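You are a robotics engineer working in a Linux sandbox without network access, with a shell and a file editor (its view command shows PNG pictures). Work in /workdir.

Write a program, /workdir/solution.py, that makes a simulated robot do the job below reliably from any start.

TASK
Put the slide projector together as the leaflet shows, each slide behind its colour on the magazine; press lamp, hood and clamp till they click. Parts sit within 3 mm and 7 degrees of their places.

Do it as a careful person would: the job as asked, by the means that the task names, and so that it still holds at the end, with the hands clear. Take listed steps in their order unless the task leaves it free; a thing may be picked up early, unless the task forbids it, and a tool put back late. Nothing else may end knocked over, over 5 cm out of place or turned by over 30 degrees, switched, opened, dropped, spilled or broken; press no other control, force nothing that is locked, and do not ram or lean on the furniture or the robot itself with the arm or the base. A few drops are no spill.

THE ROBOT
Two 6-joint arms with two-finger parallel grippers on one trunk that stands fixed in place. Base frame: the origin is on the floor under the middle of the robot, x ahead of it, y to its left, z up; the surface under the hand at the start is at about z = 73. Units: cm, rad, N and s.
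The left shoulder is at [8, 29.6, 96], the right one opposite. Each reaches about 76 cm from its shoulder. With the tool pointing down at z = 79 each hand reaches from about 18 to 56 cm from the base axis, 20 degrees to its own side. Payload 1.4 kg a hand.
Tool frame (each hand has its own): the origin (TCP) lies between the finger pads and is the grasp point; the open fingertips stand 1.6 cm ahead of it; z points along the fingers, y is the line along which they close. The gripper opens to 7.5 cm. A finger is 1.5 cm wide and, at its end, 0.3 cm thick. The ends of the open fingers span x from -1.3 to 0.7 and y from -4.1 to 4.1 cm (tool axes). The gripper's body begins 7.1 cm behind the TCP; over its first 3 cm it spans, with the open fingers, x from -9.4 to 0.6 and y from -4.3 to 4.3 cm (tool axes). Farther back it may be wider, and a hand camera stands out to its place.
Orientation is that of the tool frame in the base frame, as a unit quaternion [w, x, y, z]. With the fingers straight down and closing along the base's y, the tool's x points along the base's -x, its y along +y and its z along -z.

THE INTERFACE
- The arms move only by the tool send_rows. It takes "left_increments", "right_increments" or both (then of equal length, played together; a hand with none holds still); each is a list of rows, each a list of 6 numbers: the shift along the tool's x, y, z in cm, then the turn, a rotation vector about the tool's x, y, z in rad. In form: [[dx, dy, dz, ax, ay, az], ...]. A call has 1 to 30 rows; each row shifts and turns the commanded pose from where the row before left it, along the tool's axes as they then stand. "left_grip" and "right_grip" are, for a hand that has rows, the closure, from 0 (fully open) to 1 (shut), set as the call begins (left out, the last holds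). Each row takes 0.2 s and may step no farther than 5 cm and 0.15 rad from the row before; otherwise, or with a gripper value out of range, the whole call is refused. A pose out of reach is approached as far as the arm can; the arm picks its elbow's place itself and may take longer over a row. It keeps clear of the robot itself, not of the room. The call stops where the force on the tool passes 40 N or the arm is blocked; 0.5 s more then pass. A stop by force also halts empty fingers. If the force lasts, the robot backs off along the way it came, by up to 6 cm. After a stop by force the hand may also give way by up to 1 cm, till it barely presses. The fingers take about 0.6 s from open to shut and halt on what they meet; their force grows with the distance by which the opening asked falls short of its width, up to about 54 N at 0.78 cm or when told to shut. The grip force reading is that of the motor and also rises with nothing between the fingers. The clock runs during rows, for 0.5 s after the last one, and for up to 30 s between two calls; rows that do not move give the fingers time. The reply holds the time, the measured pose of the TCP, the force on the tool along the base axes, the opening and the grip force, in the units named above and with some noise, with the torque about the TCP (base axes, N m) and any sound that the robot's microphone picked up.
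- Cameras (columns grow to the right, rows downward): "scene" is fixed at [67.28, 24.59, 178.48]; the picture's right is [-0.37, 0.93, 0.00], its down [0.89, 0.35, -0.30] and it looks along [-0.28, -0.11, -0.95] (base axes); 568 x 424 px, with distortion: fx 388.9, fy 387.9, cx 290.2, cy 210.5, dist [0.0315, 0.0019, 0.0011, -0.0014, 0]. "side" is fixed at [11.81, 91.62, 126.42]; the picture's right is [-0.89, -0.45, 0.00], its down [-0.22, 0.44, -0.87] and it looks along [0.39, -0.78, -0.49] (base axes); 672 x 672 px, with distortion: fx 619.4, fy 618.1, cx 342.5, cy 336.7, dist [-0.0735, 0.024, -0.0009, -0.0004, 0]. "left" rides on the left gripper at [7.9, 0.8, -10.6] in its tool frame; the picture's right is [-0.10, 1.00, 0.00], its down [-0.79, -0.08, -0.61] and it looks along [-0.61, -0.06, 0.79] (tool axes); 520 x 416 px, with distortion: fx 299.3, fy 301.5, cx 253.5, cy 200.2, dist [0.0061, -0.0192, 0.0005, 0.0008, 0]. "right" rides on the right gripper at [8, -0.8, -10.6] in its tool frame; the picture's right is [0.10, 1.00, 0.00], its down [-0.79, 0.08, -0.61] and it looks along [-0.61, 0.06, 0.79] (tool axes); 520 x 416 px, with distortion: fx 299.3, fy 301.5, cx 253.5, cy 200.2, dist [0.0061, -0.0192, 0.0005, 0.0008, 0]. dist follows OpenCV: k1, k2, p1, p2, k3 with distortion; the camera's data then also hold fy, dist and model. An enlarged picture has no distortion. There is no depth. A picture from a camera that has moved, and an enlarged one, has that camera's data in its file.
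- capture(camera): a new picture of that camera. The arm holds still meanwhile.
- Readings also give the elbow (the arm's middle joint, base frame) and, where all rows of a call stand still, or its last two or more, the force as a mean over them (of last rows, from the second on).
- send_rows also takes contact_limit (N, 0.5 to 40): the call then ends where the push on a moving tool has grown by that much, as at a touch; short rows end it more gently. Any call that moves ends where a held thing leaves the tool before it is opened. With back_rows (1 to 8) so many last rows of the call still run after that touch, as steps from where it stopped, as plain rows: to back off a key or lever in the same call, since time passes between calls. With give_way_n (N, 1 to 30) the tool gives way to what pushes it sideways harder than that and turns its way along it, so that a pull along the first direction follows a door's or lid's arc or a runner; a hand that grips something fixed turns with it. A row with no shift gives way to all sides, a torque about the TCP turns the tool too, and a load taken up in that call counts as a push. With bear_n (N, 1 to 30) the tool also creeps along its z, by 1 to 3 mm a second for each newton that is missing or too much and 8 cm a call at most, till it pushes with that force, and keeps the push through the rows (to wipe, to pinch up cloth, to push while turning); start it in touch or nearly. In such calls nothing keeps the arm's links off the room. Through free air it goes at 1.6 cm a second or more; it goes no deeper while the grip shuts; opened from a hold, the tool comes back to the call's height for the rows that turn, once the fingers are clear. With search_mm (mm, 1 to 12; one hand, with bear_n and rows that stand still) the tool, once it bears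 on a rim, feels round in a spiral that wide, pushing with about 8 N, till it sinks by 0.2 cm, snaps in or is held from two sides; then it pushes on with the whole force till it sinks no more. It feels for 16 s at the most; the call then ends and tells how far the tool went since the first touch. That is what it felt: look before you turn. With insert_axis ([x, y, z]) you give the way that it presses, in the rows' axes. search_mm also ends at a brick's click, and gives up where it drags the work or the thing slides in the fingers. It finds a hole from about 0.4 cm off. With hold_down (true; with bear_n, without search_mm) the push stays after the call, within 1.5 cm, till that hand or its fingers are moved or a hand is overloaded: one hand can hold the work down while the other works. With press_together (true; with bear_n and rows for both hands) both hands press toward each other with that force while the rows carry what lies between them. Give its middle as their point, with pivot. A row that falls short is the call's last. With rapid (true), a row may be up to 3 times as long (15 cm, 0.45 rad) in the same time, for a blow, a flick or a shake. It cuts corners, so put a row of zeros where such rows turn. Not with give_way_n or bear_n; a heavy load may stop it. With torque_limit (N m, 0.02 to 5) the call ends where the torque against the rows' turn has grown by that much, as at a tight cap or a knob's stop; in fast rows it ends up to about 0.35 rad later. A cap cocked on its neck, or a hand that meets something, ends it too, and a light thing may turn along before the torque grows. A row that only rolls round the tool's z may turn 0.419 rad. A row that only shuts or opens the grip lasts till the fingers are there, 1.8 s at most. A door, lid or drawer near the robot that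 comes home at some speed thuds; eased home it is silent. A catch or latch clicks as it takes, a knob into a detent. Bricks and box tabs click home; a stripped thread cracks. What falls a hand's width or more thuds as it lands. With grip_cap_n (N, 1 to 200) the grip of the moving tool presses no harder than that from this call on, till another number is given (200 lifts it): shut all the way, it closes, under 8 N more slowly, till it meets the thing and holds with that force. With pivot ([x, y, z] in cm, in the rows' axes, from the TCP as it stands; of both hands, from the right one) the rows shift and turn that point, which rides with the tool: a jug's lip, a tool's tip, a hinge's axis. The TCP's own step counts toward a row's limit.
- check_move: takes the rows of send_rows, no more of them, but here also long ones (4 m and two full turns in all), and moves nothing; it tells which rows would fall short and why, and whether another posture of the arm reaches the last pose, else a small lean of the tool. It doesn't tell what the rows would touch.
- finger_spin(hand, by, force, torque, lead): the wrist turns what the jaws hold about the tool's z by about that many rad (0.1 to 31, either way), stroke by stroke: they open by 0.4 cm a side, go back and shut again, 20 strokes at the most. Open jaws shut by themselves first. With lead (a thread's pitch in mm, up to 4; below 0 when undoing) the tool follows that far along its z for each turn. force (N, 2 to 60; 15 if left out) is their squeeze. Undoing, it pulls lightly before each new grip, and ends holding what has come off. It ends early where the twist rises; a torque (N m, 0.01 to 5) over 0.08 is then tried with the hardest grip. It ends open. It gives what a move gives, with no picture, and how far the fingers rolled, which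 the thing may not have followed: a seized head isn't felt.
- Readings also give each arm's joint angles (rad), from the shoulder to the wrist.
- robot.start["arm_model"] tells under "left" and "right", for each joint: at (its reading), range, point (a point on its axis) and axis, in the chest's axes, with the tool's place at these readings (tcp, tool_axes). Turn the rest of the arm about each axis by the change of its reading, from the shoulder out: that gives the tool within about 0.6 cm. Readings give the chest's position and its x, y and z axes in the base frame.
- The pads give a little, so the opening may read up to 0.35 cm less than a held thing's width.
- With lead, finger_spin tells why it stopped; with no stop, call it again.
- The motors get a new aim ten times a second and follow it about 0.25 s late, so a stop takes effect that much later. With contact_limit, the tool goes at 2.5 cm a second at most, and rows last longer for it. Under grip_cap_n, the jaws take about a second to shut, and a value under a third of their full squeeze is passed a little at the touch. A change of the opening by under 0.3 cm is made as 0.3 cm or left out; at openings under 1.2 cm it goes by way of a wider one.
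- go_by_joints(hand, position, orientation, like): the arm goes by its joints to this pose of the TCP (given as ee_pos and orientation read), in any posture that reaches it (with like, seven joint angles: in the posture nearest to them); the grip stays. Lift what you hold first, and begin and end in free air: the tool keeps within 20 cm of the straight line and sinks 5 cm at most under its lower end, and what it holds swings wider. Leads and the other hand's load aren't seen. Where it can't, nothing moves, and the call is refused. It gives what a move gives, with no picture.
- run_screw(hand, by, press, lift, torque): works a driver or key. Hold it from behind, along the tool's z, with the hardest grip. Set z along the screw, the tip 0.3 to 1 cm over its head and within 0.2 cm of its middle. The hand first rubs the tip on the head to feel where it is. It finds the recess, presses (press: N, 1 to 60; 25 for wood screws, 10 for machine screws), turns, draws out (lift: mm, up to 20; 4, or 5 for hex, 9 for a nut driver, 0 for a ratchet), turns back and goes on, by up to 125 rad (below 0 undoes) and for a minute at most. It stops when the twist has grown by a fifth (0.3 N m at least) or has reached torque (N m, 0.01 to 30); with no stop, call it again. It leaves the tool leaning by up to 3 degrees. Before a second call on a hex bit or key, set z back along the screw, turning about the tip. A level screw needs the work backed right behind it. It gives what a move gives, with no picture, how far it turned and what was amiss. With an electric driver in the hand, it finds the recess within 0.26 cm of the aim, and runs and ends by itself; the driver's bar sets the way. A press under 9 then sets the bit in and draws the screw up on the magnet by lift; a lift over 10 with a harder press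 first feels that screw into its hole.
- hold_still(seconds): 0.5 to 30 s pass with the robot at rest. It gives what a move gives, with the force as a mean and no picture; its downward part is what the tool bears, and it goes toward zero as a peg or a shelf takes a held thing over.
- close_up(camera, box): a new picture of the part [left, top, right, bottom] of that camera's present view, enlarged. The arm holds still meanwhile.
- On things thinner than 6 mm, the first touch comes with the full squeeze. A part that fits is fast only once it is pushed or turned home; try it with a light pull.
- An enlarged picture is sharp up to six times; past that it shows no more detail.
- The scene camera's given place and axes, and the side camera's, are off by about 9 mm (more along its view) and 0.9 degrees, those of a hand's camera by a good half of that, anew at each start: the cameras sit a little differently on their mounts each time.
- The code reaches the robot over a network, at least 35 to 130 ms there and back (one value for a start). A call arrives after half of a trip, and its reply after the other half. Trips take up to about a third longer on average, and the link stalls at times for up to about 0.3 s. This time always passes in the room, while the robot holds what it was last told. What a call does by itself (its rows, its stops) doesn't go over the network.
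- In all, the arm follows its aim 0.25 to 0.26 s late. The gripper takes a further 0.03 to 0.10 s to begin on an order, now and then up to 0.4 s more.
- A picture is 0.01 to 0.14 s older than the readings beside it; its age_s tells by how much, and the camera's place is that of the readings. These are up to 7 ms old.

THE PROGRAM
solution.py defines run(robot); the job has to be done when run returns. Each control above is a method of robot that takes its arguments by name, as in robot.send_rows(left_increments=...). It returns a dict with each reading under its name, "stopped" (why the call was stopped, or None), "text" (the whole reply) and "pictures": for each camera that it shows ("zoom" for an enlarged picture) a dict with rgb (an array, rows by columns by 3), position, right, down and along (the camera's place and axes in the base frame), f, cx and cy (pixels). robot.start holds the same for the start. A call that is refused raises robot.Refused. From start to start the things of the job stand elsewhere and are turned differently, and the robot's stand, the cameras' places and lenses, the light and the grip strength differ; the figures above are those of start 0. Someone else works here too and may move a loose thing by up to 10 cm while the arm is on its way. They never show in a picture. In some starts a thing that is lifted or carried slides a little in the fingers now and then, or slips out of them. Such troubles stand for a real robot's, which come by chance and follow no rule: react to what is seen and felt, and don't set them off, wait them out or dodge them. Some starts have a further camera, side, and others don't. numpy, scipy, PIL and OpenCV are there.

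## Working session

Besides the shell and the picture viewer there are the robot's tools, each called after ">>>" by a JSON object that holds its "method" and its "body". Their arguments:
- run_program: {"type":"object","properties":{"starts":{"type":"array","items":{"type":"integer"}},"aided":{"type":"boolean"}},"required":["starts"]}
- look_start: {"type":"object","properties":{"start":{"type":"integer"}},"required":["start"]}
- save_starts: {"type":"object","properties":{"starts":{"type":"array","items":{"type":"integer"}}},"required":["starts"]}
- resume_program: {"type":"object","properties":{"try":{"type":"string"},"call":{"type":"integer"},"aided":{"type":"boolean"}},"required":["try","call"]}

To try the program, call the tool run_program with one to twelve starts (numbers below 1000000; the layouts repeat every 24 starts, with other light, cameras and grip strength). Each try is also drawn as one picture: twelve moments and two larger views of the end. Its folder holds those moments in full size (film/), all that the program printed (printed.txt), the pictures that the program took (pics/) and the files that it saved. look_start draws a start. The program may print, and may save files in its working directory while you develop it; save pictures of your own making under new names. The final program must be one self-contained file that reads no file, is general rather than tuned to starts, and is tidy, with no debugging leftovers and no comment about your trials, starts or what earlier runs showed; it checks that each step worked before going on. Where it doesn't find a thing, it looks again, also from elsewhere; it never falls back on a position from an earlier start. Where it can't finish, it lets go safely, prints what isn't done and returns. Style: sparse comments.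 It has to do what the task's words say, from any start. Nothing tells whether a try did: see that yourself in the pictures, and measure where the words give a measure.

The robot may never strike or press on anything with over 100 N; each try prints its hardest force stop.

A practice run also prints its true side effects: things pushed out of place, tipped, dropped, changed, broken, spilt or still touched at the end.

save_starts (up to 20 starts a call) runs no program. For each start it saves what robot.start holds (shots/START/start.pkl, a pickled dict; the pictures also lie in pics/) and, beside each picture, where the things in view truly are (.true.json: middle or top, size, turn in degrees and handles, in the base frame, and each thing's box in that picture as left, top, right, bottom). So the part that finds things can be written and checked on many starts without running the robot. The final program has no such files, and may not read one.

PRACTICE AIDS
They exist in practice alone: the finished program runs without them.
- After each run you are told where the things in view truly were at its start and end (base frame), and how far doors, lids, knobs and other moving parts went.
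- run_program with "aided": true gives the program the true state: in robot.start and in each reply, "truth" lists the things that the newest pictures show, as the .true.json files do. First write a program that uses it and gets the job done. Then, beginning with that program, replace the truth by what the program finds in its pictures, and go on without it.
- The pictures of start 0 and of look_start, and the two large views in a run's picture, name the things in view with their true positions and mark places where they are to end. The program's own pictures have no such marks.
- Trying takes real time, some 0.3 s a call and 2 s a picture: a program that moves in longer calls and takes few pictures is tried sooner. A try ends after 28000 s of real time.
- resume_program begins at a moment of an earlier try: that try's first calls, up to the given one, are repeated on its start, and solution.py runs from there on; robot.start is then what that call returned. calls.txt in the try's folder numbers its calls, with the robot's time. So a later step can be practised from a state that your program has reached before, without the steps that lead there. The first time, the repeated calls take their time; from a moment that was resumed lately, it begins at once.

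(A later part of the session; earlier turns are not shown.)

```bash
cd /workdir && cat src/plan.py
```

```text
DOWN = np.diag([-1.0, 1, -1])


def hand_points():
    """Points on the hand: place at zero opening, the side of the finger they move with, and the room they need."""
    out = []
    for z in [*np.arange(1.55, -3, -0.38), *np.arange(-3.5, -7, -0.9)]:
        back, thick = np.interp(-z, [-1.55, 5.3], [-0.6, -9.4]), np.interp(-z, [-1.55, 1.1, 5.3], [0.3, 0.8, 2.4])
        for x in np.linspace(0.7, back, int((0.7 - back) / (0.4 if z > -3 else 1.0)) + 2):
            room = 0.13 + 0.06 * max(-z, 0)
            out += [(x, s * y, z, s, room) for s in SIGNS for y in (max(-0.03 * z, 0), thick)]
    out += [(x, y, z, 0, 0.7) for x in np.linspace(-9.4, 0.7, 6) for y in np.linspace(-4.3, 4.3, 6) for z in (-7.1, -9)]
    out += [(x - 4.4, y, z, 0, 0.9) for z, r in ((-11, 3.2), (-13.5, 3.2), (-16, 4), (-18.5, 4.2), (-21, 4.2), (-25, 4)) for x, y in circle(r, n=10)]
    out += [(x, 0, -12.4, 0, 1.2) for x in (0, 2, 4, 6)] + [(-9.3, y, -11, 0, 0.7) for y in (-1.6, 1.6)]
    out += [(8.7 + x, y, -12.1 + z, 0, 0.6) for x, z in circle(1.5, n=4) for y in (-1.8, 0, 1.8)]
    out = np.array(out)
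    out = out[bunched(out[:, :3] + np.outer(out[:, 3], 9 * EY))]
    return out[:, :3], out[:, 3], out[:, 4]


HAND, FINGER_SIDE, ROOM = hand_points()
PAD = (FINGER_SIDE != 0) & (np.abs(HAND[:, 1]) < 0.06) & (HAND[:, 2] > -1.5)
HULL = HAND[ConvexHull(HAND).vertices]
TIPS = np.array([(x, y, 1.5) for x in (-0.3, 0.5) for y in (-0.1, 0.1)])
TIGHT, SWAY = 0.5 * ROOM - 0.05, 0.02 * np.maximum(-HAND[:, 2], 0)


def hand_at(opening):
    return HAND + np.outer(FINGER_SIDE * opening / 2, EY)


def clearance(T, points, room, scene, limit=0.3):
    """For each pose, the least distance from the table and from the things that its points keep beyond their room; exact up to limit."""
    T, fill = np.float32(T).reshape(-1, 4, 4), np.minimum(np.arange(-(-len(points) // BUNCH) * BUNCH), len(points) - 1).reshape(-1, BUNCH)
    points, room = np.float32(points)[fill], np.broadcast_to(np.float32(room), len(points))[fill]
    middle = (points.min(1) + points.max(1)) / 2
    size = (np.linalg.norm(points - middle[:, None], axis=2) + room).max(1) + limit
    centres, least = middle @ T[:, :3, :3].transpose(0, 2, 1) + T[:, None, :3, 3], np.full(len(T), limit, np.float32)
    i, j = np.nonzero(centres[..., 2] < TOP + size)
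    np.minimum.at(least, i, ((points[j] @ T[i, 2, :3, None])[..., 0] + T[i, 2, 3:] - TOP - room[j]).min(1))
    i, j = np.nonzero((centres[..., 2] < TOP + 14 + size) & (least > -1)[:, None])
    low, high = (centres[i, j] - size[j, None]).T.copy(), (centres[i, j] + size[j, None]).T.copy()
    for model, pose in scene:
        corners = apply(pose, model.corners)
        k = np.flatnonzero(np.all([(high[n] > corners[:, n].min()) & (low[n] < corners[:, n].max()) for n in range(3)], 0))
        if len(k):
            gaps = model.distance(apply(inv(pose), centres[i[k], j[k]]))
            k = k[(gaps < size[j[k]] + 0.1) & (least[i[k]] > -0.1)]
            local = np.float32(inv(pose)) @ T[i[k]]
            P = points[j[k]] @ local[:, :3, :3].transpose(0, 2, 1) + local[:, None, :3, 3]
            np.minimum.at(least, i[k], (model.distance(P) - room[j[k]]).min(1))
    return least


def raised(T, way):
    out = T.copy()
    out[..., :3, 3] += way
    return out


def leaning(yaw, tilt=0.0):
    """Fingers pointing down, then leant toward a heading, with the camera behind them."""
    return rot(EZ, yaw) @ rot(EY, -tilt) @ DOWN


def heading(arm, point):
    x, y = (point - arm.kin.base)[:2]
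    return np.arctan2(y, x)


def reach_to(arm, point):
    return np.linalg.norm((point - arm.kin.base)[..., :2], axis=-1)


def on_tips(point, yaws, tilts, rolls):
    """Tool poses whose shut fingertips rest on a point."""
    turns = [leaning(yaw, tilt) @ rot(EZ, roll) for yaw, tilt, roll in product(yaws, np.radians(tilts), np.radians(rolls))]
    return np.array([frame(R, point - R @ np.average(TIPS, 0, np.exp(-TIPS @ R[2] / 0.1))) for R in turns])


def way_out(T):
    """The direction in which open fingers leave a part: between straight up and straight back."""
    y, z = T[..., :3, 1], T[..., :3, 2]
    return unit(EZ - y * y[..., 2:] - z)


class Grasps:
    """The ways of holding one kind of part: tool poses in the part's frame, with width and cost."""

    def __init__(self, poses, widths, costs):
        self.poses, self.widths, self.costs = map(np.array, (poses, widths, costs))

    @classmethod
    def around(cls, model, families):
        """Each family is a closing axis, a width, points on the part, spots on the pads that meet them, and a cost."""
        poses, widths, costs = [], [], []
        for axis, width, anchors, spots, cost in families:
            first = np.cross(axis, EZ if abs(axis[2]) < 0.5 else EX)
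            zs = [rot(axis, a) @ first for a in np.radians(np.arange(0, 360, 7.5))]
            R = np.array([np.column_stack([np.cross(s * axis, z), s * axis, z]) for z in zs for s in SIGNS])
            for x, z, least, dearer in spots:
                T = np.array([frame(r, anchor - r @ [x, 0, z]) for anchor in anchors for r in R])
                gaps = model.distance(hand_at(width + 0.3) @ T[:, :3, :3].transpose(0, 2, 1) + T[:, None, :3, 3])
                touch = np.minimum(*[(gaps[:, PAD & (FINGER_SIDE == s)] < 0.28).sum(1) for s in SIGNS])
                good = ((gaps - np.where(FINGER_SIDE, 0.05, ROOM)).min(1) > 0) & (touch >= least)
                lever = np.linalg.norm(np.cross(T[:, :3, 3] + z * T[:, :3, 2] - model.centre, axis)[:, :2], axis=1)
                poses.append(T[good])
                widths.append(np.full(good.sum(), width))
                costs.append((cost + dearer + 2.0 / np.maximum(touch, 1) + 0.04 * lever)[good])
        return cls(*map(np.concatenate, (poses, widths, costs)))


FULL, TIP, CORNERS = [(-0.2, 0.75, 5, 0)], [(0.05, 1.1, 3, 0.4)], [(0.55, 1.4, 1, 0.6), (-0.45, 1.4, 1, 0.6)]


def plate_grasps(thickness, inset, edge_cost):
    ring = [(0, y, z) for y in (-inset, 0, inset) for z in (-inset, 0, inset) if y or z]
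    along, spots = (-1.6, -0.8, 0, 0.8, 1.6), FULL + TIP + CORNERS
    return [(EX, thickness, ring, FULL, 0), (EY, 5.0, [(0, 0, v) for v in along], spots, edge_cost), (EZ, 5.0, [(0, v, 0) for v in along], spots, edge_cost)]


def spins(axis, count):
    return [turn(axis, 2 * np.pi * k / count) for k in range(count)]


FAMILIES = {
    'lamp': [(EY, 2.2, [(0, 0, z) for z in (2.6, 3.2, 3.8, 4.5)], FULL + TIP, 0), (EZ, 6.0, [(0, 0, 3.0)], FULL + TIP, 1.0)],
    'mirror': plate_grasps(0.6, 1.6, 0.6), 'filter': plate_grasps(0.4, 1.6, 0.6), 'condenser': plate_grasps(0.78, 2.0, 0),
    **{c: plate_grasps(0.3, 1.65, 1.5) for c in LABELS},
    'hood': [(EY, 2.9, [(x, 0, z) for x in (-4.1, -3, -1.8, -0.5, 1, 2.2) for z in (7.7, 8.05)], FULL + TIP, 0)],
    'lens': [(EY, 3.82, [(x, 0, 0) for x in (-1.6, -1, -0.5, 0, 0.4)], FULL + TIP, 0), (EY, 4.36, [(2.7, 0, 0)], FULL + TIP, 0.7),
             (EY, 4.3, [(3.3, 0, 0), (-3.2, 0, 0)], FULL + TIP, 1.5)],
    'clamp': [(EY, 5.38, [(x, 0, z) for x in (-0.6, 0, 0.6) for z in (0.9, 1.6, 2.3, 3.1)], FULL, 0),
              *[(EY, 0.7, [(x, s * 2.34, z) for x in (-0.6, 0.6) for z in (0.9, 1.7)], FULL + TIP, 1) for s in SIGNS],
              (EZ, 0.64, [(x, y, 3.45) for x in (-0.6, 0.6) for y in (-1, 0, 1)], FULL + TIP, 1),
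              (EZ, 3.77, [(x, s * 2.34, 1.885) for x in (-0.5, 0.5) for s in SIGNS], FULL, 1),
              (EX, 2.46, [(0, y, 3.2) for y in (-2.2, 0, 2.2)], FULL + TIP, 0.5)],
    'magazine': [(EY, 5.67, [(x, 0, 1.7) for x in (-4, -2, 0, 2, 4)], FULL, 0), (EX, 0.32, [(-5.5, y, 1.8) for y in (-0.6, 0.6)], FULL, 1.5),
                 *[(EY, 0.9, [(x, s * 2.38, 1.6) for x in (-2.25, -0.75, 0.75, 2.25)], FULL, 0.7) for s in SIGNS]],
    'projector': [(EX, 0.8, [(GATE_X, AXIS_Y + y, 8.7) for y in (-2.4, -1.2, 0, 1.2, 2.4)], FULL, 0),
                  (EY, 6.4, [(GATE_X, AXIS_Y, 6.2)], FULL, 1.5), (EY, 6.4, [(GATE_X, AXIS_Y, 8.2)], FULL, 2.0)]}
SQUARE = [a @ b for a in spins(EX, 4) for b in spins(EZ, 2)]
ALIKE = {'lamp': spins(EZ, 36), 'lens': spins(EX, 36), 'mirror': spins(EX, 4), 'filter': SQUARE, 'condenser': SQUARE, 'clamp': spins(EZ, 2),
         'hood': [np.eye(4)], 'magazine': [np.eye(4)], **{c: [a @ b for a in spins(EX, 2) for b in spins(EZ, 2)] for c in LABELS}}
ROUND = {'lamp': EZ, 'lens': EX}
STANDS = {'lamp': [turn(EY, np.pi / 2)], 'lens': [np.eye(4)], 'hood': [np.eye(4)], 'magazine': [np.eye(4)],
          'condenser': [*spins(EX, 4), *spins(EY, 4)[1::2]], 'clamp': spins(EY, 4), **{c: spins(EY, 4)[1::2] for c in ('mirror', 'filter', *LABELS)}}
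HOLDERS = [(tray, (x, HOLDER_Y, BOARD + 2.5), half, 1.9) for tray, slots in (('optics tray', OPTICS_HOLDERS), ('slide tray', SLIDE_HOLDERS)) for x, half in slots]
HOLDERS += [('projector', (x, AXIS_Y, AXIS_Z), half, 2.5) for x, half in SLOTS.values()]
PICK_GAP, DROP_GAP, BACK_OFF, REGRASP = 0.45, 0.28, 5.0, 2.5


@lru_cache(None)
def grasps_of(kind):
    return Grasps.around(MODELS[kind], FAMILIES[kind])


def ease(arm, T, lift):
    """The cost of working at tool poses: infinite out of reach, least upright and well within it."""
    q, spare, free = arm.solve(T)
    cost = np.full(len(T), np.inf)
    k = np.flatnonzero((spare > 0.5) & (free > 0.06))
    for way in (lift * EZ, BACK_OFF * way_out(T[k])) if len(k) else ():
        _, more_spare, more_free = arm.solve(raised(T[k], way))
        spare[k], free[k] = np.minimum(spare[k], more_spare + 0.3), np.minimum(free[k], more_free + 0.02)
    tips = T[:, :2, 3:] + T[:, :2, :3] @ np.array([arm.kin.wrist, (10, 0, -12), (0, 0, 1.5)]).T - arm.kin.base[:2, None]
    k = (spare > 0.5) & (free > 0.06) & (tips[:, 0, 0] > 8) & (np.linalg.norm(tips, axis=1) > [15, 13, 16]).all(1)
    cost[k] = (np.maximum(1.2 - spare / 3, 0) ** 2 + np.maximum(1 - free / 0.25, 0) ** 2 + 2.0 * (1 + T[:, 2, 2]) ** 2 + 0.5 * (1 + T[:, 2, 2]))[k]
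    return cost


class Station:
    """Like poses of a part at one place, with the cost of each grasp there, by arm, in the best of them."""

    def __init__(self, kind, poses, gaps=PICK_GAP, extra=0.0, holder=None, stops=(1.0,), skews=0.0):
        self.model, self.poses, self.holder, self.stops = MODELS[kind], np.array(poses), holder, stops
        self.gaps, self.extra, self.skews = [np.broadcast_to(x, len(poses)) for x in (gaps, extra, skews)]

    def estimate(self, arms, grasps):
        """Costs by arm, pose and grasp, with nothing in the way but the table."""
        T = (self.poses[:, None] @ grasps.poses).reshape(-1, 4, 4)
        cost, k = np.full((len(arms), len(T)), np.inf), np.flatnonzero(T[:, 2, 2] < -0.3)
        k = k[(T[k, 2, :3] @ HULL.T).min(1) + T[k, 2, 3] > TOP - 0.15]
        cost[:, k] = [ease(arm, T[k], max(self.stops[0] + 1, 3)) for arm in arms] if len(k) else 0
        return cost.reshape(len(arms), len(self.poses), -1) + self.extra[:, None]

    def rate(self, arms, scene, grasps, itself=(), room=ROOM):
        T = (self.poses[:, None] @ grasps.poses).reshape(-1, 4, 4)
        opening = np.minimum(grasps.widths + 2 * self.gaps[:, None], 7.5).ravel()
        cost = self.estimate(arms, grasps).reshape(len(arms), -1)
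        for width in np.unique(opening):
            k, least = np.flatnonzero((opening == width) & np.isfinite(cost).any(0)), NEAR
            for back, up in ((0, 0.2), (1.2, 0), (2.8, 0), (BACK_OFF, 0), (0, 2.5)):
                least = np.minimum(least, clearance(raised(T[k], back * way_out(T[k]) + up * EZ), hand_at(width), room, [*scene, *itself * (up < 1)]))
                cost[:, k[least <= 0]] = np.inf
                k, least = k[least > 0], least[least > 0]
            cost[:, k] += 0.8 * np.maximum(1 - np.minimum(least, clearance(raised(T[k], 0.2 * EZ), hand_at(width), room + SWAY, scene)) / 0.3, 0)
        cost = cost.reshape(len(arms), len(self.poses), -1)
        self.grasps, self.cost, self.best = grasps, cost.min(1), cost.argmin(1)
        return self

    def tool(self, a, g):
        k = self.best[a, g]
        return self.poses[k] @ self.grasps.poses[g], min(self.grasps.widths[g] + 2 * self.gaps[k], 7.5)


def lying(thing):
    """The pose of a thing; a round one is spun so that its y axis is level."""
    T, axis = thing.pose, ROUND.get(thing.kind)
    level = np.cross(EZ, T[:3, :3] @ axis) if axis is not None else np.zeros(3)
    return T @ frame(Rot.align_vectors([axis, unit(level) @ T[:3, :3]], [axis, EY])[0].as_matrix()) if np.linalg.norm(level) > 0.3 else T


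def twists(kind):
    return [turn(ROUND[kind], a) for a in np.radians([0, 25, -25, 180, 155, 205])] if kind in ROUND else [np.eye(4)]


def swung(thing, angle):
    """The poses of a thing turned on the spot: about its middle and, if it is round, about either end."""
    ends = [s * 0.7 * thing.model.radius * thing.pose[:3, :3] @ ROUND[thing.kind] for s in SIGNS if thing.kind in ROUND]
    return [shift(P) @ turn(EZ, angle) @ shift(-P) @ lying(thing) @ S for P in thing.centre + [np.zeros(3), *ends] for S in twists(thing.kind)]


def start_station(thing, rough):
    """Where a part is taken; if rough, also with the fingers barely open, or askew so that they turn it as they close."""
    poses = [lying(thing) @ S for S in (ALIKE[thing.kind] if thing.kind in ROUND else [np.eye(4)])]
    slopes = [2.5 * T[2, 1] ** 2 * (thing.kind in ROUND) for T in poses]
    ways = [(T, room, slope + extra, 0) for T, slope in zip(poses, slopes) for room, extra in [(PICK_GAP, 0), (0.24, 1)][:1 + rough]]
    if rough and thing.parent is None:
        ways += [(T, 0.5 + 3 * a, 1.5 + 4 * a * a, s * a) for a in np.radians([12, 24, 36, 48]) for s in SIGNS for T in swung(thing, s * a)]
    poses, gaps, extra, skews = zip(*ways)
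    return Station(thing.kind, poses, gaps, extra, skews=skews)


def resting(model, R, P):
    return frame(R, P - [*(R @ model.centre)[:2], (model.points @ R[2]).min()])


def inside(world, P):
    """How far a point lies within the table's edge."""
    return cv2.pointPolygonTest(np.float32(world.outline[:, :2]), (float(P[0]), float(P[1])), True)


def free_spots(world, thing, scene):
    """Level places, well inside the table or a tray, that are far from everything and handy for one arm or for both."""
    size = np.sort(thing.model.high.max(0) - thing.model.centre)[1]
    ring = np.column_stack([circle(size + 0.3, n=8), np.zeros(8)])
    spots = [(x, y, level) for x in np.arange(27, 70, 2.0) for y in np.arange(-58, 74, 2.0) for level in [world.level([x, y, TOP])]
             if inside(world, (x, y)) > size + 3 and (world.level(ring + [x, y, TOP]) == level).all()]
    T, room = np.array([shift(p) for p in spots]), np.zeros(len(spots))
    for radius in [0.4 * size, *(size + np.arange(0, 8))]:
        points = np.array([(x, y, z + 0.25 * max(radius - size, 0)) for x, y in circle(radius, n=int(4 * radius) + 4) for z in (0.7, 2.5)])
        free = clearance(T, points, 0.55, scene) > 0
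        T, room = (T[free], room[free]) if radius <= size + 0.1 else (T, room + free * (room >= radius - size - 1.1))
< truncated lines 257-309 >
...hs]).round(2) + 0.0, axis=0, return_inverse=True)[1].ravel()
    wanted = []
    for first, second in product(stands, [*stands, *ends]):
        cost = first + second + grasps.costs
        order = np.argsort(cost)[:np.isfinite(cost).sum()]
        wanted.append(order[np.unique(turns[order], return_index=True)[1]])
    return np.unique(np.concatenate(wanted))


def connect(world, thing, start, goal, scene, room=ROOM):
    """The first move of the cheapest way between two rated stations, with up to three rests in between."""
    arms, grasps = world.arms, start.grasps
    taking, leaving = start.cost + grasps.costs, goal.cost + grasps.costs
    a, g = cheapest(taking + goal.cost)
    direct = Move(a, g, start, goal, taking[a, g] + goal.cost[a, g])
    if direct.cost <= taking.min() + leaving.min() + REGRASP:
        return direct
    stations = rests(world, thing, scene)
    if not stations:
        return direct
    wanted = shortlist(grasps, stations, [*start.cost, *goal.cost])
    some = Grasps(grasps.poses[wanted], grasps.widths[wanted], grasps.costs[wanted])
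    cost, rated = np.float32([s.estimate(arms, some).min(1) for s in stations]), set()
    while True:
        holding, waiting = [leaving[:, wanted]], []
        for _ in range(3):
            waiting.append((cost + holding[-1]).min((1, 2)) + REGRASP)
            holding.append((cost + waiting[-1][:, None, None]).min(0) + some.costs)
        level, a, g = cheapest(total := np.array(holding[1:]) + start.cost[:, wanted])
        if total.min() >= direct.cost - 0.2:
            return direct
        path = [(cost[:, a, g] + waiting[level]).argmin()]
        for n in range(level, 0, -1):
            path.append((cost[(slice(None), *cheapest(cost[path[-1]] + holding[n]))] + waiting[n - 1]).argmin())
        if rated.issuperset(path):
            return Move(a, wanted[g], start, stations[path[0]].rate(arms, scene, grasps, (), room), total.min())
        for k in set(path) - rated:
            cost[k] = stations[k].rate(arms, scene, some, (), room).cost
            rated.add(k)


def perches(thing, scene):
    """Spots near the corners of a part's top that fingertips can bear on."""
    steps, eye = np.arange(-thing.model.radius, thing.model.radius, 0.15), thing.centre + 500 * EZ
    rays = unit(lift(np.array(list(product(steps, steps))), -500))
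    depth, which = [x.reshape(len(steps), -1) for x in cast(eye, rays, [(thing.model, thing.pose), *scene])[:2]]
    margin = 0.15 * cv2.distanceTransform(np.uint8((which == 0) & (np.hypot(*np.gradient(depth, 0.15)) < 0.3)), cv2.DIST_L2, 3).ravel()
    tops, spots = (eye + rays * depth.reshape(-1, 1))[margin > min(0.7 * margin.max(), 0.9)], [thing.centre]
    for _ in range(min(len(tops), 4)):
        spots.append(tops[np.linalg.norm((tops[:, None] - spots)[..., :2], axis=2).min(1).argmax()])
    return spots[1:]


def trailing(thing, spot, way, swings):
    """How a spot on a part and the part itself move, centimetre by centimetre, when the spot is led along."""
    spots, poses = [spot], [thing.pose]
    for _ in range(10):
        lever = (spots[-1] - apply(poses[-1], thing.model.centre)) * [1, 1, 0]
        angle = swings * np.cross(lever, way)[2] / (lever @ lever + 0.4 * thing.model.radius ** 2)
        poses.append(shift(spots[-1] + way) @ turn(EZ, angle) @ shift(-spots[-1]) @ poses[-1])
        spots.append(spots[-1] + way)
    return np.array(spots) - spot, np.array(poses)


def strokes(thing, arm, scene, by_top):
    """Ways to move a part without taking it: tool poses, opening, downward force, and the paths of the tool and of the part."""
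    model, R, ways = thing.model, thing.pose[:3, :3], lift(circle(1, n=18), 0)
    halves, bottom = model.high.max(0) - model.centre, apply(thing.pose, model.points)[:, 2].min()
    yaws, tilts, rolls = heading(arm, thing.centre) + np.radians(np.arange(-45, 46, 15)), range(0, 76, 5), range(-90, 91, 30)
    if thing.kind in ROUND and abs((axis := R @ ROUND[thing.kind])[2]) < 0.5:
        # What can roll is drawn lengthwise with the fingers astride it, or rolled by them.
        top, radius = thing.centre + 0.7 * halves.min() * EZ, halves.min()
        for yaw, along in product(yaws, (-0.7, 0, 0.7)):
            if abs(square := axis @ (ahead := rot(EZ, yaw) @ EX)) > 0.75:
                P = top + along * halves.max() * axis
                yield on_tips(P, [yaw], tilts, [0]), 1.3 * radius / abs(square), 3.5, [trailing(thing, P, way, 0) for way in ways]
            elif not along:
                way = unit((square * axis - ahead) * [1, 1, 0])
                yield on_tips(top - 0.8 * radius * way, [yaw], tilts, [0]), 0.0, 2.5, [trailing(thing, top, way, 0)]
        return
    # Drawn by its top, a part tips unless it reaches well ahead of the fingers.
    for P in perches(thing, scene) if by_top else ():
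        ahead = (P + ways * 0.9 * (P[2] - bottom) - thing.centre) * [1, 1, 0] @ R
        yield on_tips(P, yaws[2:5], tilts, rolls), 0.0, 5.5, [trailing(thing, P, way, 0.3) for way in ways[(np.abs(ahead) < halves).all(1)]]
    level = np.argsort(np.abs(R[2]))[:2]
    for (i, j), s, t in product((level, level[::-1]), SIGNS, SIGNS):
        P, way = thing.centre + s * halves[i] * R[:, i] + t * (halves[j] - 1.2) * R[:, j], unit(-s * R[:, i] * [1, 1, 0])
        P[2] -= max(thing.centre[2] - bottom - 2.8, 0)
        if P[2] - bottom > 1 and model.distance(apply(inv(thing.pose), P[None]))[0] < 0.2:
            offsets, poses = trailing(thing, P, way, 0.3)
            yield on_tips(P - 1.5 * way, yaws[1:6], tilts, rolls), 0.0, 0.0, [(np.vstack([0 * way, offsets[1:n] + 1.3 * way]), poses[:n]) for n in (5, 7, 9, 11)]


def hardship(world, thing, scene):
    """How hard a part is to take: by its distance, by the posture, and by how far askew the fingers would be."""
    angles, grasps = np.radians(np.arange(-60, 61, 12)), grasps_of(thing.kind)
    poses = [shift(thing.centre) @ turn(EZ, a) @ shift(-thing.centre) @ lying(thing) for a in angles]
    there = Station(thing.kind, poses, extra=1.5 * (angles != 0) + 7 * np.abs(angles)).rate(world.arms, scene, grasps)
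    return min((there.cost + grasps.costs).min(), 12) + max(min(reach_to(arm, thing.centre) for arm in world.arms) - 50, 0) / 5


def plan_stroke(world, thing, needed):
    """How to push or draw a part to where it is easier to take; unless that is needed, only for a clear gain."""
    scene, skin, choices = world.scene([thing]), apply(thing.pose, thing.model.skin(0.8)), []
    skin = apply(inv(thing.pose), np.maximum(skin, [-np.inf, -np.inf, np.quantile(world.level(skin), 0.9) + 0.5]))
    for a, arm in enumerate(world.arms):
        for T, opening, force, paths in strokes(thing, arm, scene, needed or thing.kind != 'hood'):
            hand, cost = hand_at(opening), ease(arm, T, 1.5)
            cost[clearance(raised(T, bool(force) * EZ), hand, 0.35 + 4 * SWAY, [(thing.model, thing.pose)]) <= 0] = np.inf
            T, cost = T[np.isfinite(cost)], cost[np.isfinite(cost)]
            for offsets, poses in paths if len(T) else ():
                room, tools = clearance(poses, skin, 0, scene), np.array([raised(T, way) for way in offsets])
                free = np.array([r > room[0] - 0.1 and inside(world, P[:3, 3]) > thing.model.radius + 2 for r, P in zip(room, poses)])
                free &= [reach_to(arm, thing.centre + way) <= max(reach_to(arm, thing.centre), 55) for way in offsets]
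                clear = np.minimum(clearance(tools, hand, TIGHT, scene), np.minimum(*arm.solve(tools.reshape(-1, 4, 4))[1:]) - 0.03) > 0
                lengths = np.cumprod(free[:, None] & clear.reshape(len(poses), -1), 0).sum(0) - 1
                slant = 0 if force else np.linalg.norm(T[:, :3, 2] - unit(offsets[-1]), axis=1)
                if (n := lengths[k := np.argmax(lengths - 0.5 * cost - 1.5 * slant)]) > 1:
                    start, end = Station(thing.kind, [thing.pose], 0), Thing(thing.name, poses[n])
                    start.grasps, start.best = Grasps([inv(thing.pose) @ T[k]], [opening], [0]), np.zeros((2, 1), int)
                    unsure = 0.015 * force * (T[k, 2, 3] - TOP) + 0.5 * abs(offsets[n] @ thing.pose[:3, :3] @ ROUND.get(thing.kind, np.zeros(3)))
                    choices.append(Stroke(a, start, end, 0.1 * cost[k] + unsure, offsets[:n + 1], force))
    choices = sorted(choices, key=lambda stroke: stroke.cost + reach_to(world.arms[stroke.a], stroke.second.centre) / 12 + bool(stroke.force))[:50]
    for stroke in choices:
        stroke.cost += hardship(world, stroke.second, scene)
    best = min(choices, key=lambda stroke: stroke.cost, default=None)
    return best if best and best.cost < hardship(world, thing, scene) + (1 if needed else -1) else None


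def plan_pick(world, thing, goal, bias, shoves=0):
    """How to take a part on its way to a goal, or to shift it first; bias gives extra costs by arm and grasp."""
    arms, scene, grasps = world.arms, world.scene([thing]), grasps_of(thing.kind)
    goal.rate(arms, scene, grasps)
    for rough in (False, True):
        start = start_station(thing, rough).rate(arms, scene, grasps, [(thing.model, thing.pose)])
        pads = (start.poses[start.best] - lying(thing)) @ grasps.poses @ [0, 0, 0.7, 1]
        start.cost += bias + 0.6 * np.linalg.norm(pads, axis=-1) * (start.skews[start.best] != 0)
        move = connect(world, thing, start, goal, scene)
        if move.cost < 11:
            break
    a, g = (move.a, move.g) if np.isfinite(move.cost) else cheapest(start.cost)
    awkward = start.cost[a, g] + 3 * abs(start.skews[start.best[a, g]]) > (3 + 0.4 * shoves ** 2 if np.isfinite(move.cost) else 1)
    return (awkward and thing.parent is None and np.isfinite(goal.cost.min()) and plan_stroke(world, thing, np.isinf(move.cost))) or move


def in_hand(world, thing, more=None):
    """A station that allows only the present hold, which comes first among its grasps."""
    arm, start = thing.parent, Station(thing.kind, [thing.pose])
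    parts = [Grasps([inv(thing.local)], [arm.width], [0]), *([more] if more else [])]
    start.grasps = Grasps(*[np.concatenate([getattr(g, k) for g in parts]) for k in ('poses', 'widths', 'costs')])
    start.cost = np.full((2, len(start.grasps.poses)), np.inf)
    start.cost[world.arms.index(arm), 0] = 0
    return start


def plan_rest(world, thing):
    """The easiest place to put a held part down."""
    a, start, scene = world.arms.index(thing.parent), in_hand(world, thing), world.scene([thing])
    moves = [Move(a, 0, start, s, s.rate(world.arms, scene, start.grasps, (), TIGHT - 0.1).cost[a, 0]) for s in rests(world, thing, scene)]
    return min(moves, key=lambda move: move.cost, default=Move(a, 0, start, start, np.inf))


def plan_place(world, thing, goal, firm):
    """Where to take a part as it now lies in the hand; straight to the goal only if the hold is firm."""
    start, scene = in_hand(world, thing, grasps_of(thing.kind)), world.scene([thing])
    goal.rate(world.arms, scene, start.grasps, (), TIGHT).cost[:, 0] += 0 if firm else np.inf
    move = connect(world, thing, start, goal, scene, TIGHT)
    return move if np.isfinite(move.cost) else plan_rest(world, thing)


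# Where the hands work on the projector: the line along which they close, their points, and their most lean.
WORK = {'filter': (EX, [(-11, AXIS_Y, 9), (-0.6, AXIS_Y, 9)], 40), 'hood': (EY, [(HOOD_X, AXIS_Y, 12), (HOOD_X, AXIS_Y, 17)], 24),
        'clamp': (EY, [(CRADLE_X, AXIS_Y, 8), (CRADLE_X, AXIS_Y, 10)], 40), 'magazine': (EY, [(*WELL, 6)], 32),
        'red': (EX, [(-3.5, WELL[1], 9), (5.5, WELL[1], 9)], 40)}


def pulls(world, done):
    """Free ways along the table for the projector, in the order of how well they bring it within reach."""
    projector = world['projector']
    steps = np.array([(-x, y, 0) for x in np.arange(0, 22.0) for y in np.arange(-10, 11, 2.0)])
    along = lambda ways: raised(np.tile(projector.pose, (len(ways), 1, 1)), ways)
    cost = 0.05 * np.linalg.norm(steps, axis=1) + 0.7 * steps.any(1)
    for name in set(WORK) - set(done):
        axis, points, most = WORK[name]
        turns = [rot(axis, a) @ rot(EZ, np.pi * (k + axis[0] / 2)) @ DOWN for a in np.radians(np.arange(-most, most + 1, 8)) for k in (0, 1)]
        T = along(steps)[:, None, None] @ np.array([[frame(R, P) for P in points] for R in turns])
        strains = np.array([ease(arm, T.reshape(-1, 4, 4), 3).reshape(T.shape[:3]).max(2).min(1) for arm in world.arms])
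        strains[np.argmax([np.linalg.norm(arm.kin.base - world.things.get(name, projector).centre) for arm in world.arms])] += 1.2
        cost += np.minimum(strains.min(0), 4)
    corners, scene = rectangle(-13.2, 13.2, -8.5, 8.5), world.scene([projector, *world.riders(projector)])
    rim = np.vstack([lift(np.linspace(a, b, 36), z) for a, b in zip(corners, np.roll(corners, 1, 0)) for z in (1.6, 3.4)])
    rooms = np.array([clearance(along(s * steps), rim, 0, [(model, raised(T, EZ)) for model, T in scene], 1.5) for s in np.linspace(0, 1, 20)])
    overhang = np.array([-min(inside(world, P + step) for P in apply(projector.pose, lift(corners, 0))) for step in steps])
    for k in np.argsort(cost + steps.any(1) * (0.8 * (1.5 - rooms[5:].min(0)) + 0.3 * np.maximum(overhang + 0.5, 0))):
        if not steps[k].any() or (rooms[:, k].min() > min(rooms[0, k], 0.55) - 0.12 and rooms[5:, k].min() > 0.05 and overhang[k] < 3):
            yield steps[k]


def plan_pull(world, done, hardness):
    """The best way for the projector of those that leave the next part easy enough to fit; none if it is best left alone."""
    projector, steps, costs = world['projector'], [], []
    for step in pulls(world, done):
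        new = len(steps) < 20 and all(np.linalg.norm(step - other) > 1.9 for other in steps)
        if not step.any() or (new and np.isfinite(plan_haul(world, step, 0).cost)):
            home, projector.local = projector.local, raised(projector.local, step)
            cost, projector.local = hardness(), home
            steps.append(step)
            costs.append(cost + 0.15 * len(costs))
            if cost < (9 if step.any() and len(steps) > 1 else np.inf):
                break
    step = steps[np.argmin(costs)]
    return step if step.any() and np.isfinite(min(costs)) else None


def plan_haul(world, step, bias):
    """How to hold the projector for a pull, away from the edge that the fingers could creep off."""
    projector, grasps = world['projector'], grasps_of('projector')
    start = Station('projector', [projector.pose]).rate(world.arms, world.scene([projector]), grasps, [(projector.model, projector.pose)])
    end = Station('projector', [raised(projector.pose, step)]).rate(world.arms, world.scene([projector, *world.riders(projector)]), grasps)
    ahead = (grasps.poses[:, 1, 3] + 0.75 * grasps.poses[:, 1, 2] - AXIS_Y) * (projector.pose[:3, 1] @ unit(step))
    cost = start.cost + end.cost + grasps.costs + bias + 0.15 * np.maximum(ahead + 0.5, 0) ** 2
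    return Move(*cheapest(cost), start, end, cost.min())
```

```bash
cd /workdir && sed -n 255,312p src/plan.py
```

```text
        free = clearance(T, points, 0.55, scene) > 0
        T, room = (T[free], room[free]) if radius <= size + 0.1 else (T, room + free * (room >= radius - size - 1.1))
    spots, chosen = T[:, :3, 3], []
    reaches = [reach_to(arm, spots) for arm in world.arms]
    for reach, count in zip([*reaches, np.maximum(*reaches)], (8, 16, 19)):
        for P in spots[np.argsort(np.maximum(reach - 50, 0) ** 2 / 25 + np.maximum(34 - reach, 0) + 0.08 * np.linalg.norm(spots - thing.centre, axis=1) - room)]:
            if len(chosen) < count and all(np.linalg.norm(P - Q) > 5 for Q in chosen):
                chosen.append(P)
    return chosen


def rests(world, thing, scene):
    """Stations at which a part can be put down to be taken anew."""
    kind, model, skin, out = thing.kind, thing.model, thing.model.skin(0.8), []
    for P in free_spots(world, thing, scene):
        poses = np.array([resting(model, (heading @ S)[:3, :3], P) for S in STANDS[kind] for heading in spins(EZ, 18)])
        room = clearance(raised(poses, 1.0 * EZ), skin, 0.8, scene)
        far = 0.015 * np.linalg.norm(P - thing.centre) + 1.0 * (P[2] > TOP + BOARD + 1)
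        for T in poses[room > 0]:
            if (world.level(apply(T, 0.3 * model.centre + 0.7 * model.corners)) == P[2]).all():
                out.append(Station(kind, [T @ S for S in twists(kind)], extra=far))
    for name, place, half, stop in HOLDERS:
        if name in world.things and kind in PLATES and 0.06 < half - model.high[0, 0] < 0.2:
            T = world[name].pose @ shift(place)
            if clearance(raised(T, 1.0 * EZ), skin, 0.5, world.scene([thing, world[name]]))[0] > 0:
                out += [Station(kind, [T @ S], DROP_GAP, 0.5 + (name == 'projector'), world[name], (stop,)) for S in SQUARE]
    return out


class Move:
    """One pick and place: the arm, the grasp, the two stations and the cost of all that is still to do."""

    def __init__(self, a, g, first, second, cost):
        self.a, self.g, self.first, self.second, self.cost = a, g, first, second, cost


class Stroke(Move):
    """A move in which the fingertips, bearing down with some force or none, lead a part along a way."""

    def __init__(self, a, first, end, cost, way, force):
        super().__init__(a, 0, first, end, cost)
        self.way, self.force = way, force


def cheapest(cost):
    return np.unravel_index(cost.argmin(), cost.shape)


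def shortlist(grasps, stations, ends):
    """For each turn of the tool, the grasps that best suit a way of resting together with another one or with an end."""
    ways = {tuple(s.poses[0][2, :3].round(1)): s for s in stations}.values()
    T = [s.poses[:, None] @ grasps.poses for s in ways]
    low = [(P[..., 2, :3] @ HULL.T).min(-1) + P[..., 2, 3] - (s.model.points @ s.poses[0][2, :3]).min() - s.poses[0][2, 3] for s, P in zip(ways, T)]
    stands = [np.where((h > -0.05) & (P[..., 2, 2] < -0.3), 3 * np.maximum(0.3 - h, 0), np.inf).min(0) for h, P in zip(low, T)]
    turns = np.unique(np.column_stack([grasps.poses[:, :3, 1:3].reshape(-1, 6), grasps.widths]).round(2) + 0.0, axis=0, return_inverse=True)[1].ravel()
    wanted = []
    for first, second in product(stands, [*stands, *ends]):
        cost = first + second + grasps.costs
```

```bash
cd /workdir && sed -n 1,270p src/job.py
```

```text
class Seat:
    """Where a part belongs on its holder, the heights at which to stop and look, where to press it and how much it may be rocked."""

    def __init__(self, holder, place, stops, catch=None, rock=0.27):
        self.holder, self.pose, self.stops, self.catch, self.rock = holder, shift(place), stops, catch, rock


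def plate_seat(slot_name):
    return Seat('projector', (SLOTS[slot_name][0], AXIS_Y, AXIS_Z), (2.5,))


SEATS = {
    'lamp': Seat('projector', (SOCKET_X, AXIS_Y, DECK), (1.9,), catch=(0, 0, 6.0)),
    'mirror': plate_seat('mirror'), 'condenser 1': plate_seat('rear'), 'condenser 2': plate_seat('front'), 'filter': plate_seat('filter'),
    'hood': Seat('projector', (HOOD_X, AXIS_Y, DECK), (6.6, 1.2), catch=(0, 0, 8.56)),
    'lens': Seat('projector', (CRADLE_X + LENS_OFFSET, AXIS_Y, AXIS_Z), (2.4,)),
    'clamp': Seat('projector', (CRADLE_X, AXIS_Y, 5.25), (2.6,), catch=(0, 0, 3.77), rock=0.11),
    'magazine': Seat('projector', (*WELL, DECK), (1.2,))}
UNDER_HOOD = list(SEATS)[:5]
WEIGHTS = {'hood': 1.3, 'lens': 1.0, 'magazine': 0.5, 'lamp': 0.3}
PRESSES = [(6, 0), (11, 0), (15, 0), (19, 0.2), (22, 0.2), (22, 0.5), (26, 0.2), (26, 0.5), (22, 0.75), (22, 1), (30, 0.2), (30, 0.75)]
GRIP, TRIES = 30, 22
SEARCH = [*[(0, 0)] * 3, *circle(0.13, n=4)[[0, 2, 1, 3]], (0, 0), *circle(0.25, n=6)[[1, 4, 2, 5, 0, 3]]]


class Hands(Body):
    """Takes parts, sets them in and presses them home."""

    def __init__(self, robot):
        super().__init__(robot)
        self.failed, self.vain, self.heeded, self.shoves, self.firm, self.eyed = [], [], set(), 0, True, None

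    def post_witness(self, worker, point, poses, line, shunned=()):
        """Sets the other hand where its camera sees a point along some line; returns that arm if it could."""
        arm, world = self.other(worker), self.world
        busy = np.array([worker.skeleton(q) for q in [worker.q, *worker.solve(np.array(poses))[0]]])
        scene = [(finger_model(round(worker.opening, 2)), poses[-1]), *world.scene([self.load(worker)])]
        targets = point + np.array(list(product((-1.5, 1.5), (-1.5, 1.5), (0, 1.5))))
        way = lambda eye: unit((point - eye) * [1, 1, 0])

        def cost(eye, T):
            path = np.linspace(arm.solve(T)[0], arm.q, 5, False)
            near = gap(arm.skeleton(path[0]), busy)
            if near < 15 or any(gap(arm.skeleton(q), busy[0]) < 14 for q in path[1:]):
                return np.inf
            hidden, aslant = self.hidden(eye, targets, [(finger_model(7.5), T), *scene]), 1 - (way(eye) @ unit(line * [1, 1, 0])) ** 2
            return 3 * hidden + 2 * aslant + 0.3 * max(19 - near, 0) + 0.5 * (apart(T, arm.pose)[0] > 12) + sum(3 * (way(eye) @ way(e)) ** 6 for e in shunned)

        T, least = self.vantage(arm, point, (28, 38, 50), (40, 55), cost, (0, 0.5, -0.5))
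        if self.sees(arm, point) and cost(arm.camera.pose[:3, 3], arm.pose) < least + 0.3:
            return arm
        return arm if self.visit(arm, T, least, 0) else None

    def heed(self, thing):
        """Raises, once for each, if the last view missed some large thing other than this one."""
        for other in set(self.world.missed) - self.heeded - {thing}:
            self.heeded.add(other)
            raise Missed(other)

    def approach(self, thing, plan):
        """Brings a hand over a thing and plans again on what it sees there, shunning grasps that have failed."""
        grasps = grasps_of(thing.kind)
        bias = np.zeros((2, len(grasps.poses)))
        for name, a, T in self.failed:
            bias[a] += 1.5 * (name == thing.name) * (np.abs(grasps.poses - T)[:, :3] < [0.4, 0.4, 0.4, 1.0]).all((1, 2))
        move = plan(bias)
        if self.eyed == (self.arms[move.a], self.world.looks) and np.isfinite(move.cost):
            return move
        for _ in range(3):
            arm = self.arms[move.a] if np.isfinite(move.cost) else None
            if arm:
                bias[move.a, move.g] -= 0.5
                self.hover(thing, move)
            if not any(f.good or (f.fair and (n or thing.parent)) for n, f in enumerate(islice(self.views_of(thing), 2))):
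                raise Lost(thing)
            move = plan(bias)
            if np.isfinite(move.cost) and self.arms[move.a] is arm:
                return move
            if not np.isfinite(move.cost) and not arm:
                break
        raise Trouble(f'there is no way to take the {thing.name}')

    def hover(self, thing, move):
        """Brings a hand to the top of its way down to a grasp; returns that way."""
        arm, (T, opening) = self.arms[move.a], move.first.tool(move.a, move.g)
        way = self.clear_above(arm, raised(T, BACK_OFF * way_out(T)), opening)[::-1]
        self.failed.append((thing.name, move.a, move.first.grasps.poses[move.g]))
        distance, angle = apart(arm.pose, way[0])
        if distance > 2 or angle > 0.15:
            self.travel(arm, way[0], max(opening, 4.0))
        self.failed.pop()
        return way

    def close_on(self, thing, move, force):
        """Goes down on a thing and shuts the fingers; returns the tool's pose in the thing's frame."""
        arm, station = self.arms[move.a], move.first
        (T, opening), width = station.tool(move.a, move.g), station.grasps.widths[move.g]
        way, skew, before = way_out(T), station.skews[station.best[move.a, move.g]], thing.pose
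        down = self.hover(thing, move)
        self.failed.append((thing.name, move.a, station.grasps.poses[move.g]))
        self.move(arm, [*down, raised(T, 2.8 * way)], steady=True, opening=opening)
        result = self.inspect(arm, thing)
        if result.count > 60 and result.support < 0.25:
            raise Lost(thing)
        self.heed(thing)
        change = thing.pose @ inv(before)
        if thing.kind in ROUND:
            change = shift(thing.centre) @ frame(Rot.align_vectors(*[P[:3, :3] @ ROUND[thing.kind] for P in (thing.pose, before)])[0].as_matrix()) @ shift(-apply(before, thing.model.centre))
        if apart(change @ T, T)[0] > 1.2:
            self.eyed = arm, self.world.looks
            raise Shifted(f'the {thing.name} has moved')
        T = change @ T
        self.move(arm, [raised(T, 2.2 * way), T], 0.4, steady=True, lag=0.6)
        if apart(arm.pose, T)[0] > 0.22:
            self.move(arm, [T], steady=True, lag=0.6)
        if apart(arm.pose, T)[0] > 0.45:
            raise Trouble(f'the fingers met something at the {thing.name}')
        if (apply(T, HULL)[:, 2] - self.world.level(T[:3, 3])).min() < 0.15:
            self.feel(arm, raised(T, -0.3 * EZ))
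        self.grip(arm, 0, grip_cap_n=force)
        for _ in range(3):
            if skew and arm.opening > width + 0.1:
                self.grip(arm, min(arm.opening + 0.6, 7.5))
                self.grip(arm, 0)
        if not -0.5 < arm.opening - width < (0.04 if thing.parent and width < 1 else min(0.3 + 2 * abs(skew), 1.5)) or arm.opening < 0.5 * width:
            self.grip(arm, min(max(opening, arm.opening + 0.6), 7.5))
            raise Trouble(f'the fingers did not close on the {thing.name}')
        self.failed.pop()
        off = inv(arm.pose) @ T
        return station.grasps.poses[move.g] @ inv(shift(off[0, 3], 0, off[2, 3]) @ turn(EY, rotvec(off)[1]))

    def pick(self, thing, move):
        """Takes and lifts a part; tells whether it lies square in the fingers."""
        arm, skew = self.arms[move.a], move.first.skews[move.first.best[move.a, move.g]]
        grasp, holder = self.close_on(thing, move, GRIP), thing.parent
        pose, excess = arm.pose @ inv(grasp), max(arm.opening + 0.05 - move.first.grasps.widths[move.g], 0)
        tips, rest = apply(arm.pose, [0, 0, 0.7]), np.clip(excess / 2.2, 0, abs(skew))
        pose = shift(tips) @ turn(EZ, -np.sign(skew) * rest) @ shift(-tips) @ pose
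        cov = both(arm.pose) @ spread([0.1, 0.03, 0.1], [1.2, 2, 1.2]) @ both(arm.pose).T + spread([0.3, 0.3, 0.1], [2, 2, 2 + 30 * rest]) * bool(skew)
        self.world.put(thing.name, pose, carry(tips, pose[:3, 3]) @ cov @ carry(tips, pose[:3, 3]).T, arm)
        self.world.handled.add(thing.name)
        arm.width, arm.aim, start = arm.opening, bent(arm, arm.aim, -WEIGHTS.get(thing.kind, 0) * EZ), arm.pose
        self.move(arm, [raised(start, 2.2 * EZ)], 0.8)
        if holder and holder not in self.heeded:
            if self.world.measure(self.look(arm, thing.centre, 9), arm.camera, holder).false:
                self.heeded.add(holder)
                self.move(arm, [start], 0.4)
                self.open_and_leave(arm, thing, holder)
                raise Trouble(f'the {thing.name} takes the {holder.name} along')
        self.move(arm, self.clear_above(arm, arm.pose, arm.opening))
        return excess < 0.3

    def shove(self, thing, stroke):
        """Pushes or draws a part along with the fingertips, till they slide off it at the most; it then has to be found anew."""
        arm, (T, opening), last = self.arms[stroke.a], stroke.first.tool(stroke.a, 0), unit(stroke.way[-1] - stroke.way[-2])
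        self.move(arm, [*self.hover(thing, stroke), raised(T, 0.8 * bool(stroke.force) * EZ)], steady=True, opening=opening)
        for way in stroke.way:
            self.send(arm, paced([arm.aim, pushing(arm, raised(T, way), stroke.force * (0.4 * way.any() * last - EZ))], 0.45))
            if arm.pose[2, 3] < T[2, 3] - 0.9:
                break
        self.relax(arm)
        thing.local, T = stroke.second.pose, raised(arm.pose, (T[2, 3] + 1 - arm.pose[2, 3]) * EZ if stroke.force else -1.5 * last)
        self.move(arm, [T, *self.clear_above(arm, arm.true(within_reach(arm, raised(T, 4 * EZ))), opening)], 0.8)
        self.world.forget(thing)

    def set_in(self, arm, thing, move, slack):
        """Lowers a held part into a station under the eye of both cameras, feeling about if it meets a rim."""
        world, station, holder = self.world, move.second, move.second.holder
        pose = station.poses[station.best[move.a, move.g]]
        relative = inv(holder.pose) @ pose if holder else pose
        target = lambda: holder.pose @ relative if holder else relative
        tool = lambda height, aside=(0, 0): raised(target(), [*aside, height]) @ inv(thing.local)
        height = lambda: thing.pose[2, 3] - target()[2, 3]
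        stage = self.clear_above(arm, tool(station.stops[0] + 1), arm.opening)
        self.travel(arm, stage[-1])
        post = lambda *shunned: self.post_witness(arm, apply(target(), thing.model.centre) + station.stops[-1] * EZ, stage[::-1] + [tool(0)], tool(0)[:3, 1], shunned)
        witness = post()

        def watch():
            since = world.looks
            unseen = lambda: holder and max(t.seen for t in (holder, *world.riders(holder.parent or holder))) <= since
            for eye in (arm, witness) if witness else (arm,):
                self.inspect(eye, thing, (thing.centre + apply(target(), thing.model.centre)) / 2)
                if eye is arm:
                    self.heed(thing)
            if not witness or unseen():
                self.inspect_from_above(thing)
            if unseen():
                self.firm &= holder not in self.heeded
                self.heeded.add(holder)
                raise Missed(holder)
            if clearance(tool(0.2), hand_at(arm.opening), TIGHT - 0.2, world.scene([thing]))[0] < 0 or arm.solve(tool(0))[1] < 0:
                raise Shifted(f'the {thing.name} has slid in the fingers')
            if not holder and clearance(raised(target(), 0.7 * EZ), thing.model.skin(0.8), 0.25, world.scene([thing]))[0] < 0:
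                raise Shifted(f'the place for the {thing.name} is no longer free')

        def sink(rim, floor, aside):
            step = np.clip(arm.read[2, 3] - pushing(arm, arm.pose, -4 * EZ)[2, 3], 0.9, 1.5)
            while True:
                self.feel(arm, tool(max(rim - step, floor - 0.5), aside))
                if floor + slack < height() > rim - step + 0.4:
                    self.bear(arm, tool(height(), aside), 5.0)
                if height() < floor + slack or height() > rim - 0.25:
                    return height() < floor + slack
                rim = height()

        watch()
        self.move(arm, self.clear_above(arm, tool(station.stops[0] + 1), arm.opening)[::-1], 2.0)
        for stop, floor in zip(station.stops, [*station.stops[1:], 0]):
            for n, aside in enumerate(SEARCH if holder else SEARCH[:1]):
                self.move(arm, [raised(arm.pose, max(stop - height(), 0) * EZ), tool(stop, aside)], 0.8, steady=True)
                if n in (2, 7):
                    world.filter.loosen(thing, world.upset(thing))
                    watch()
                    witness = post(self.other(arm).camera.pose[:3, 3])
                watch()
                for _ in range(3):
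                    if np.linalg.norm((thing.pose @ inv(thing.local) - tool(stop, aside))[:2, 3]) > (0.09 if holder else 0.3):
                        self.move(arm, [tool(stop, aside)], steady=True)
                if sink(stop - 0.5, floor, aside) or not holder:
                    break
            else:
                raise Misfit(f'the {thing.name} does not go in')
        return target()

    def open_and_leave(self, arm, thing=None, holder=None):
        arm.aim = bent(arm, arm.aim, WEIGHTS.get(thing and thing.kind, 0) * EZ)
        self.relax(arm)
        self.grip(arm, min(arm.opening + 0.1 + 2 * DROP_GAP, 7.5))
        if thing:
            lever = carry(thing.centre, thing.pose[:3, 3])
            self.world.hand_over(thing, holder, lever @ spread(0.1, 2) @ lever.T)
        T = raised(arm.pose, BACK_OFF * way_out(arm.pose))
        self.feel(arm, raised(arm.pose, 1.8 * way_out(arm.pose)))
        self.move(arm, self.clear_above(arm, T, arm.opening))

    def press(self, thing, seat):
        """Presses a part home with shut fingertips, harder and harder and against the way that it leans; tells whether it clicked."""
        world, clicks = self.world, self.clicks
        point = lambda: apply(world[seat.holder].pose @ seat.pose, seat.catch)
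        lean = lambda: apply(thing.pose, seat.catch) - point()
        T = np.array([on_tips(np.zeros(3), [heading(arm, point())], np.arange(0, 53, 7.5), range(-105, 106, 15)) for arm in self.arms])
        cost = np.array([ease(arm, raised(P, point()), 3) + 2 * np.arccos(-0.999 * P[:, 2, 2]) + 0.01 * gap(arm.pose[:3, 3], point()) for arm, P in zip(self.arms, T)])
        cost[clearance(raised(T, point() + 0.3 * EZ), hand_at(0), ROOM, world.scene([thing])).reshape(2, -1) <= 0] = np.inf
        if not np.isfinite(cost.min()):
            raise Trouble(f'there is no way to press the {thing.name}')
        a, k = cheapest(cost + sum(0.8 * (np.abs(T - tried).max((2, 3)) < 0.5) for tried in self.vain))
        arm, tips, slant, push = self.arms[a], inv(T[a, k])[:3, 3], np.zeros(3), np.zeros(3)
        tool = lambda height: raised(T[a, k], point() + lean() * [0.5, 0.5, 1] - T[a, k, :3, 2] * [0.5, 0.5, 0] + height * EZ)
        self.vain.append(T[a, k])
        self.travel(arm, self.clear_above(arm, tool(2), 3.0)[-1], 3.0)
        witness = self.post_witness(arm, point(), [tool(0)], world[seat.holder].pose[:3, 1])
        self.inspect(arm, thing)
        self.move(arm, [tool(2), tool(0.7)], steady=True, opening=0)
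        self.inspect(arm, thing)
        self.move(arm, [tool(0.6)], steady=True)
        with suppress(Trouble):
            self.feel(arm, tool(0))
            for force, share in PRESSES:
                wanting = np.clip(push + arm.force, -5, 5) * [0.35, 0.35, 0.8] * push.any()
                aim, push = bent(arm, arm.aim, force * (slant - EZ) - push + wanting, tips), force * (slant - EZ)
                ring = [bent(arm, aim, way, tips) for way in lift(circle(force * share * seat.rock, n=12), 0)]
                aims = paced([arm.aim, aim, *ring, ring[0], aim], 0.5)
                self.send(arm, aims + shaken(arm, [aim] * 5, [1.2, 1.2, 1.2, 0.8, 0]))
                world.filter.loosen(thing, spread([0.02, 0.02, 0.1], [2.5, 2.5, 0]))
                if self.clicks > clicks or arm.force[2] > 35 or np.linalg.norm((apply(arm.pose, tips) - point())[:2]) > 1.1:
                    break
                if witness and self.inspect(witness, thing).fair:
```

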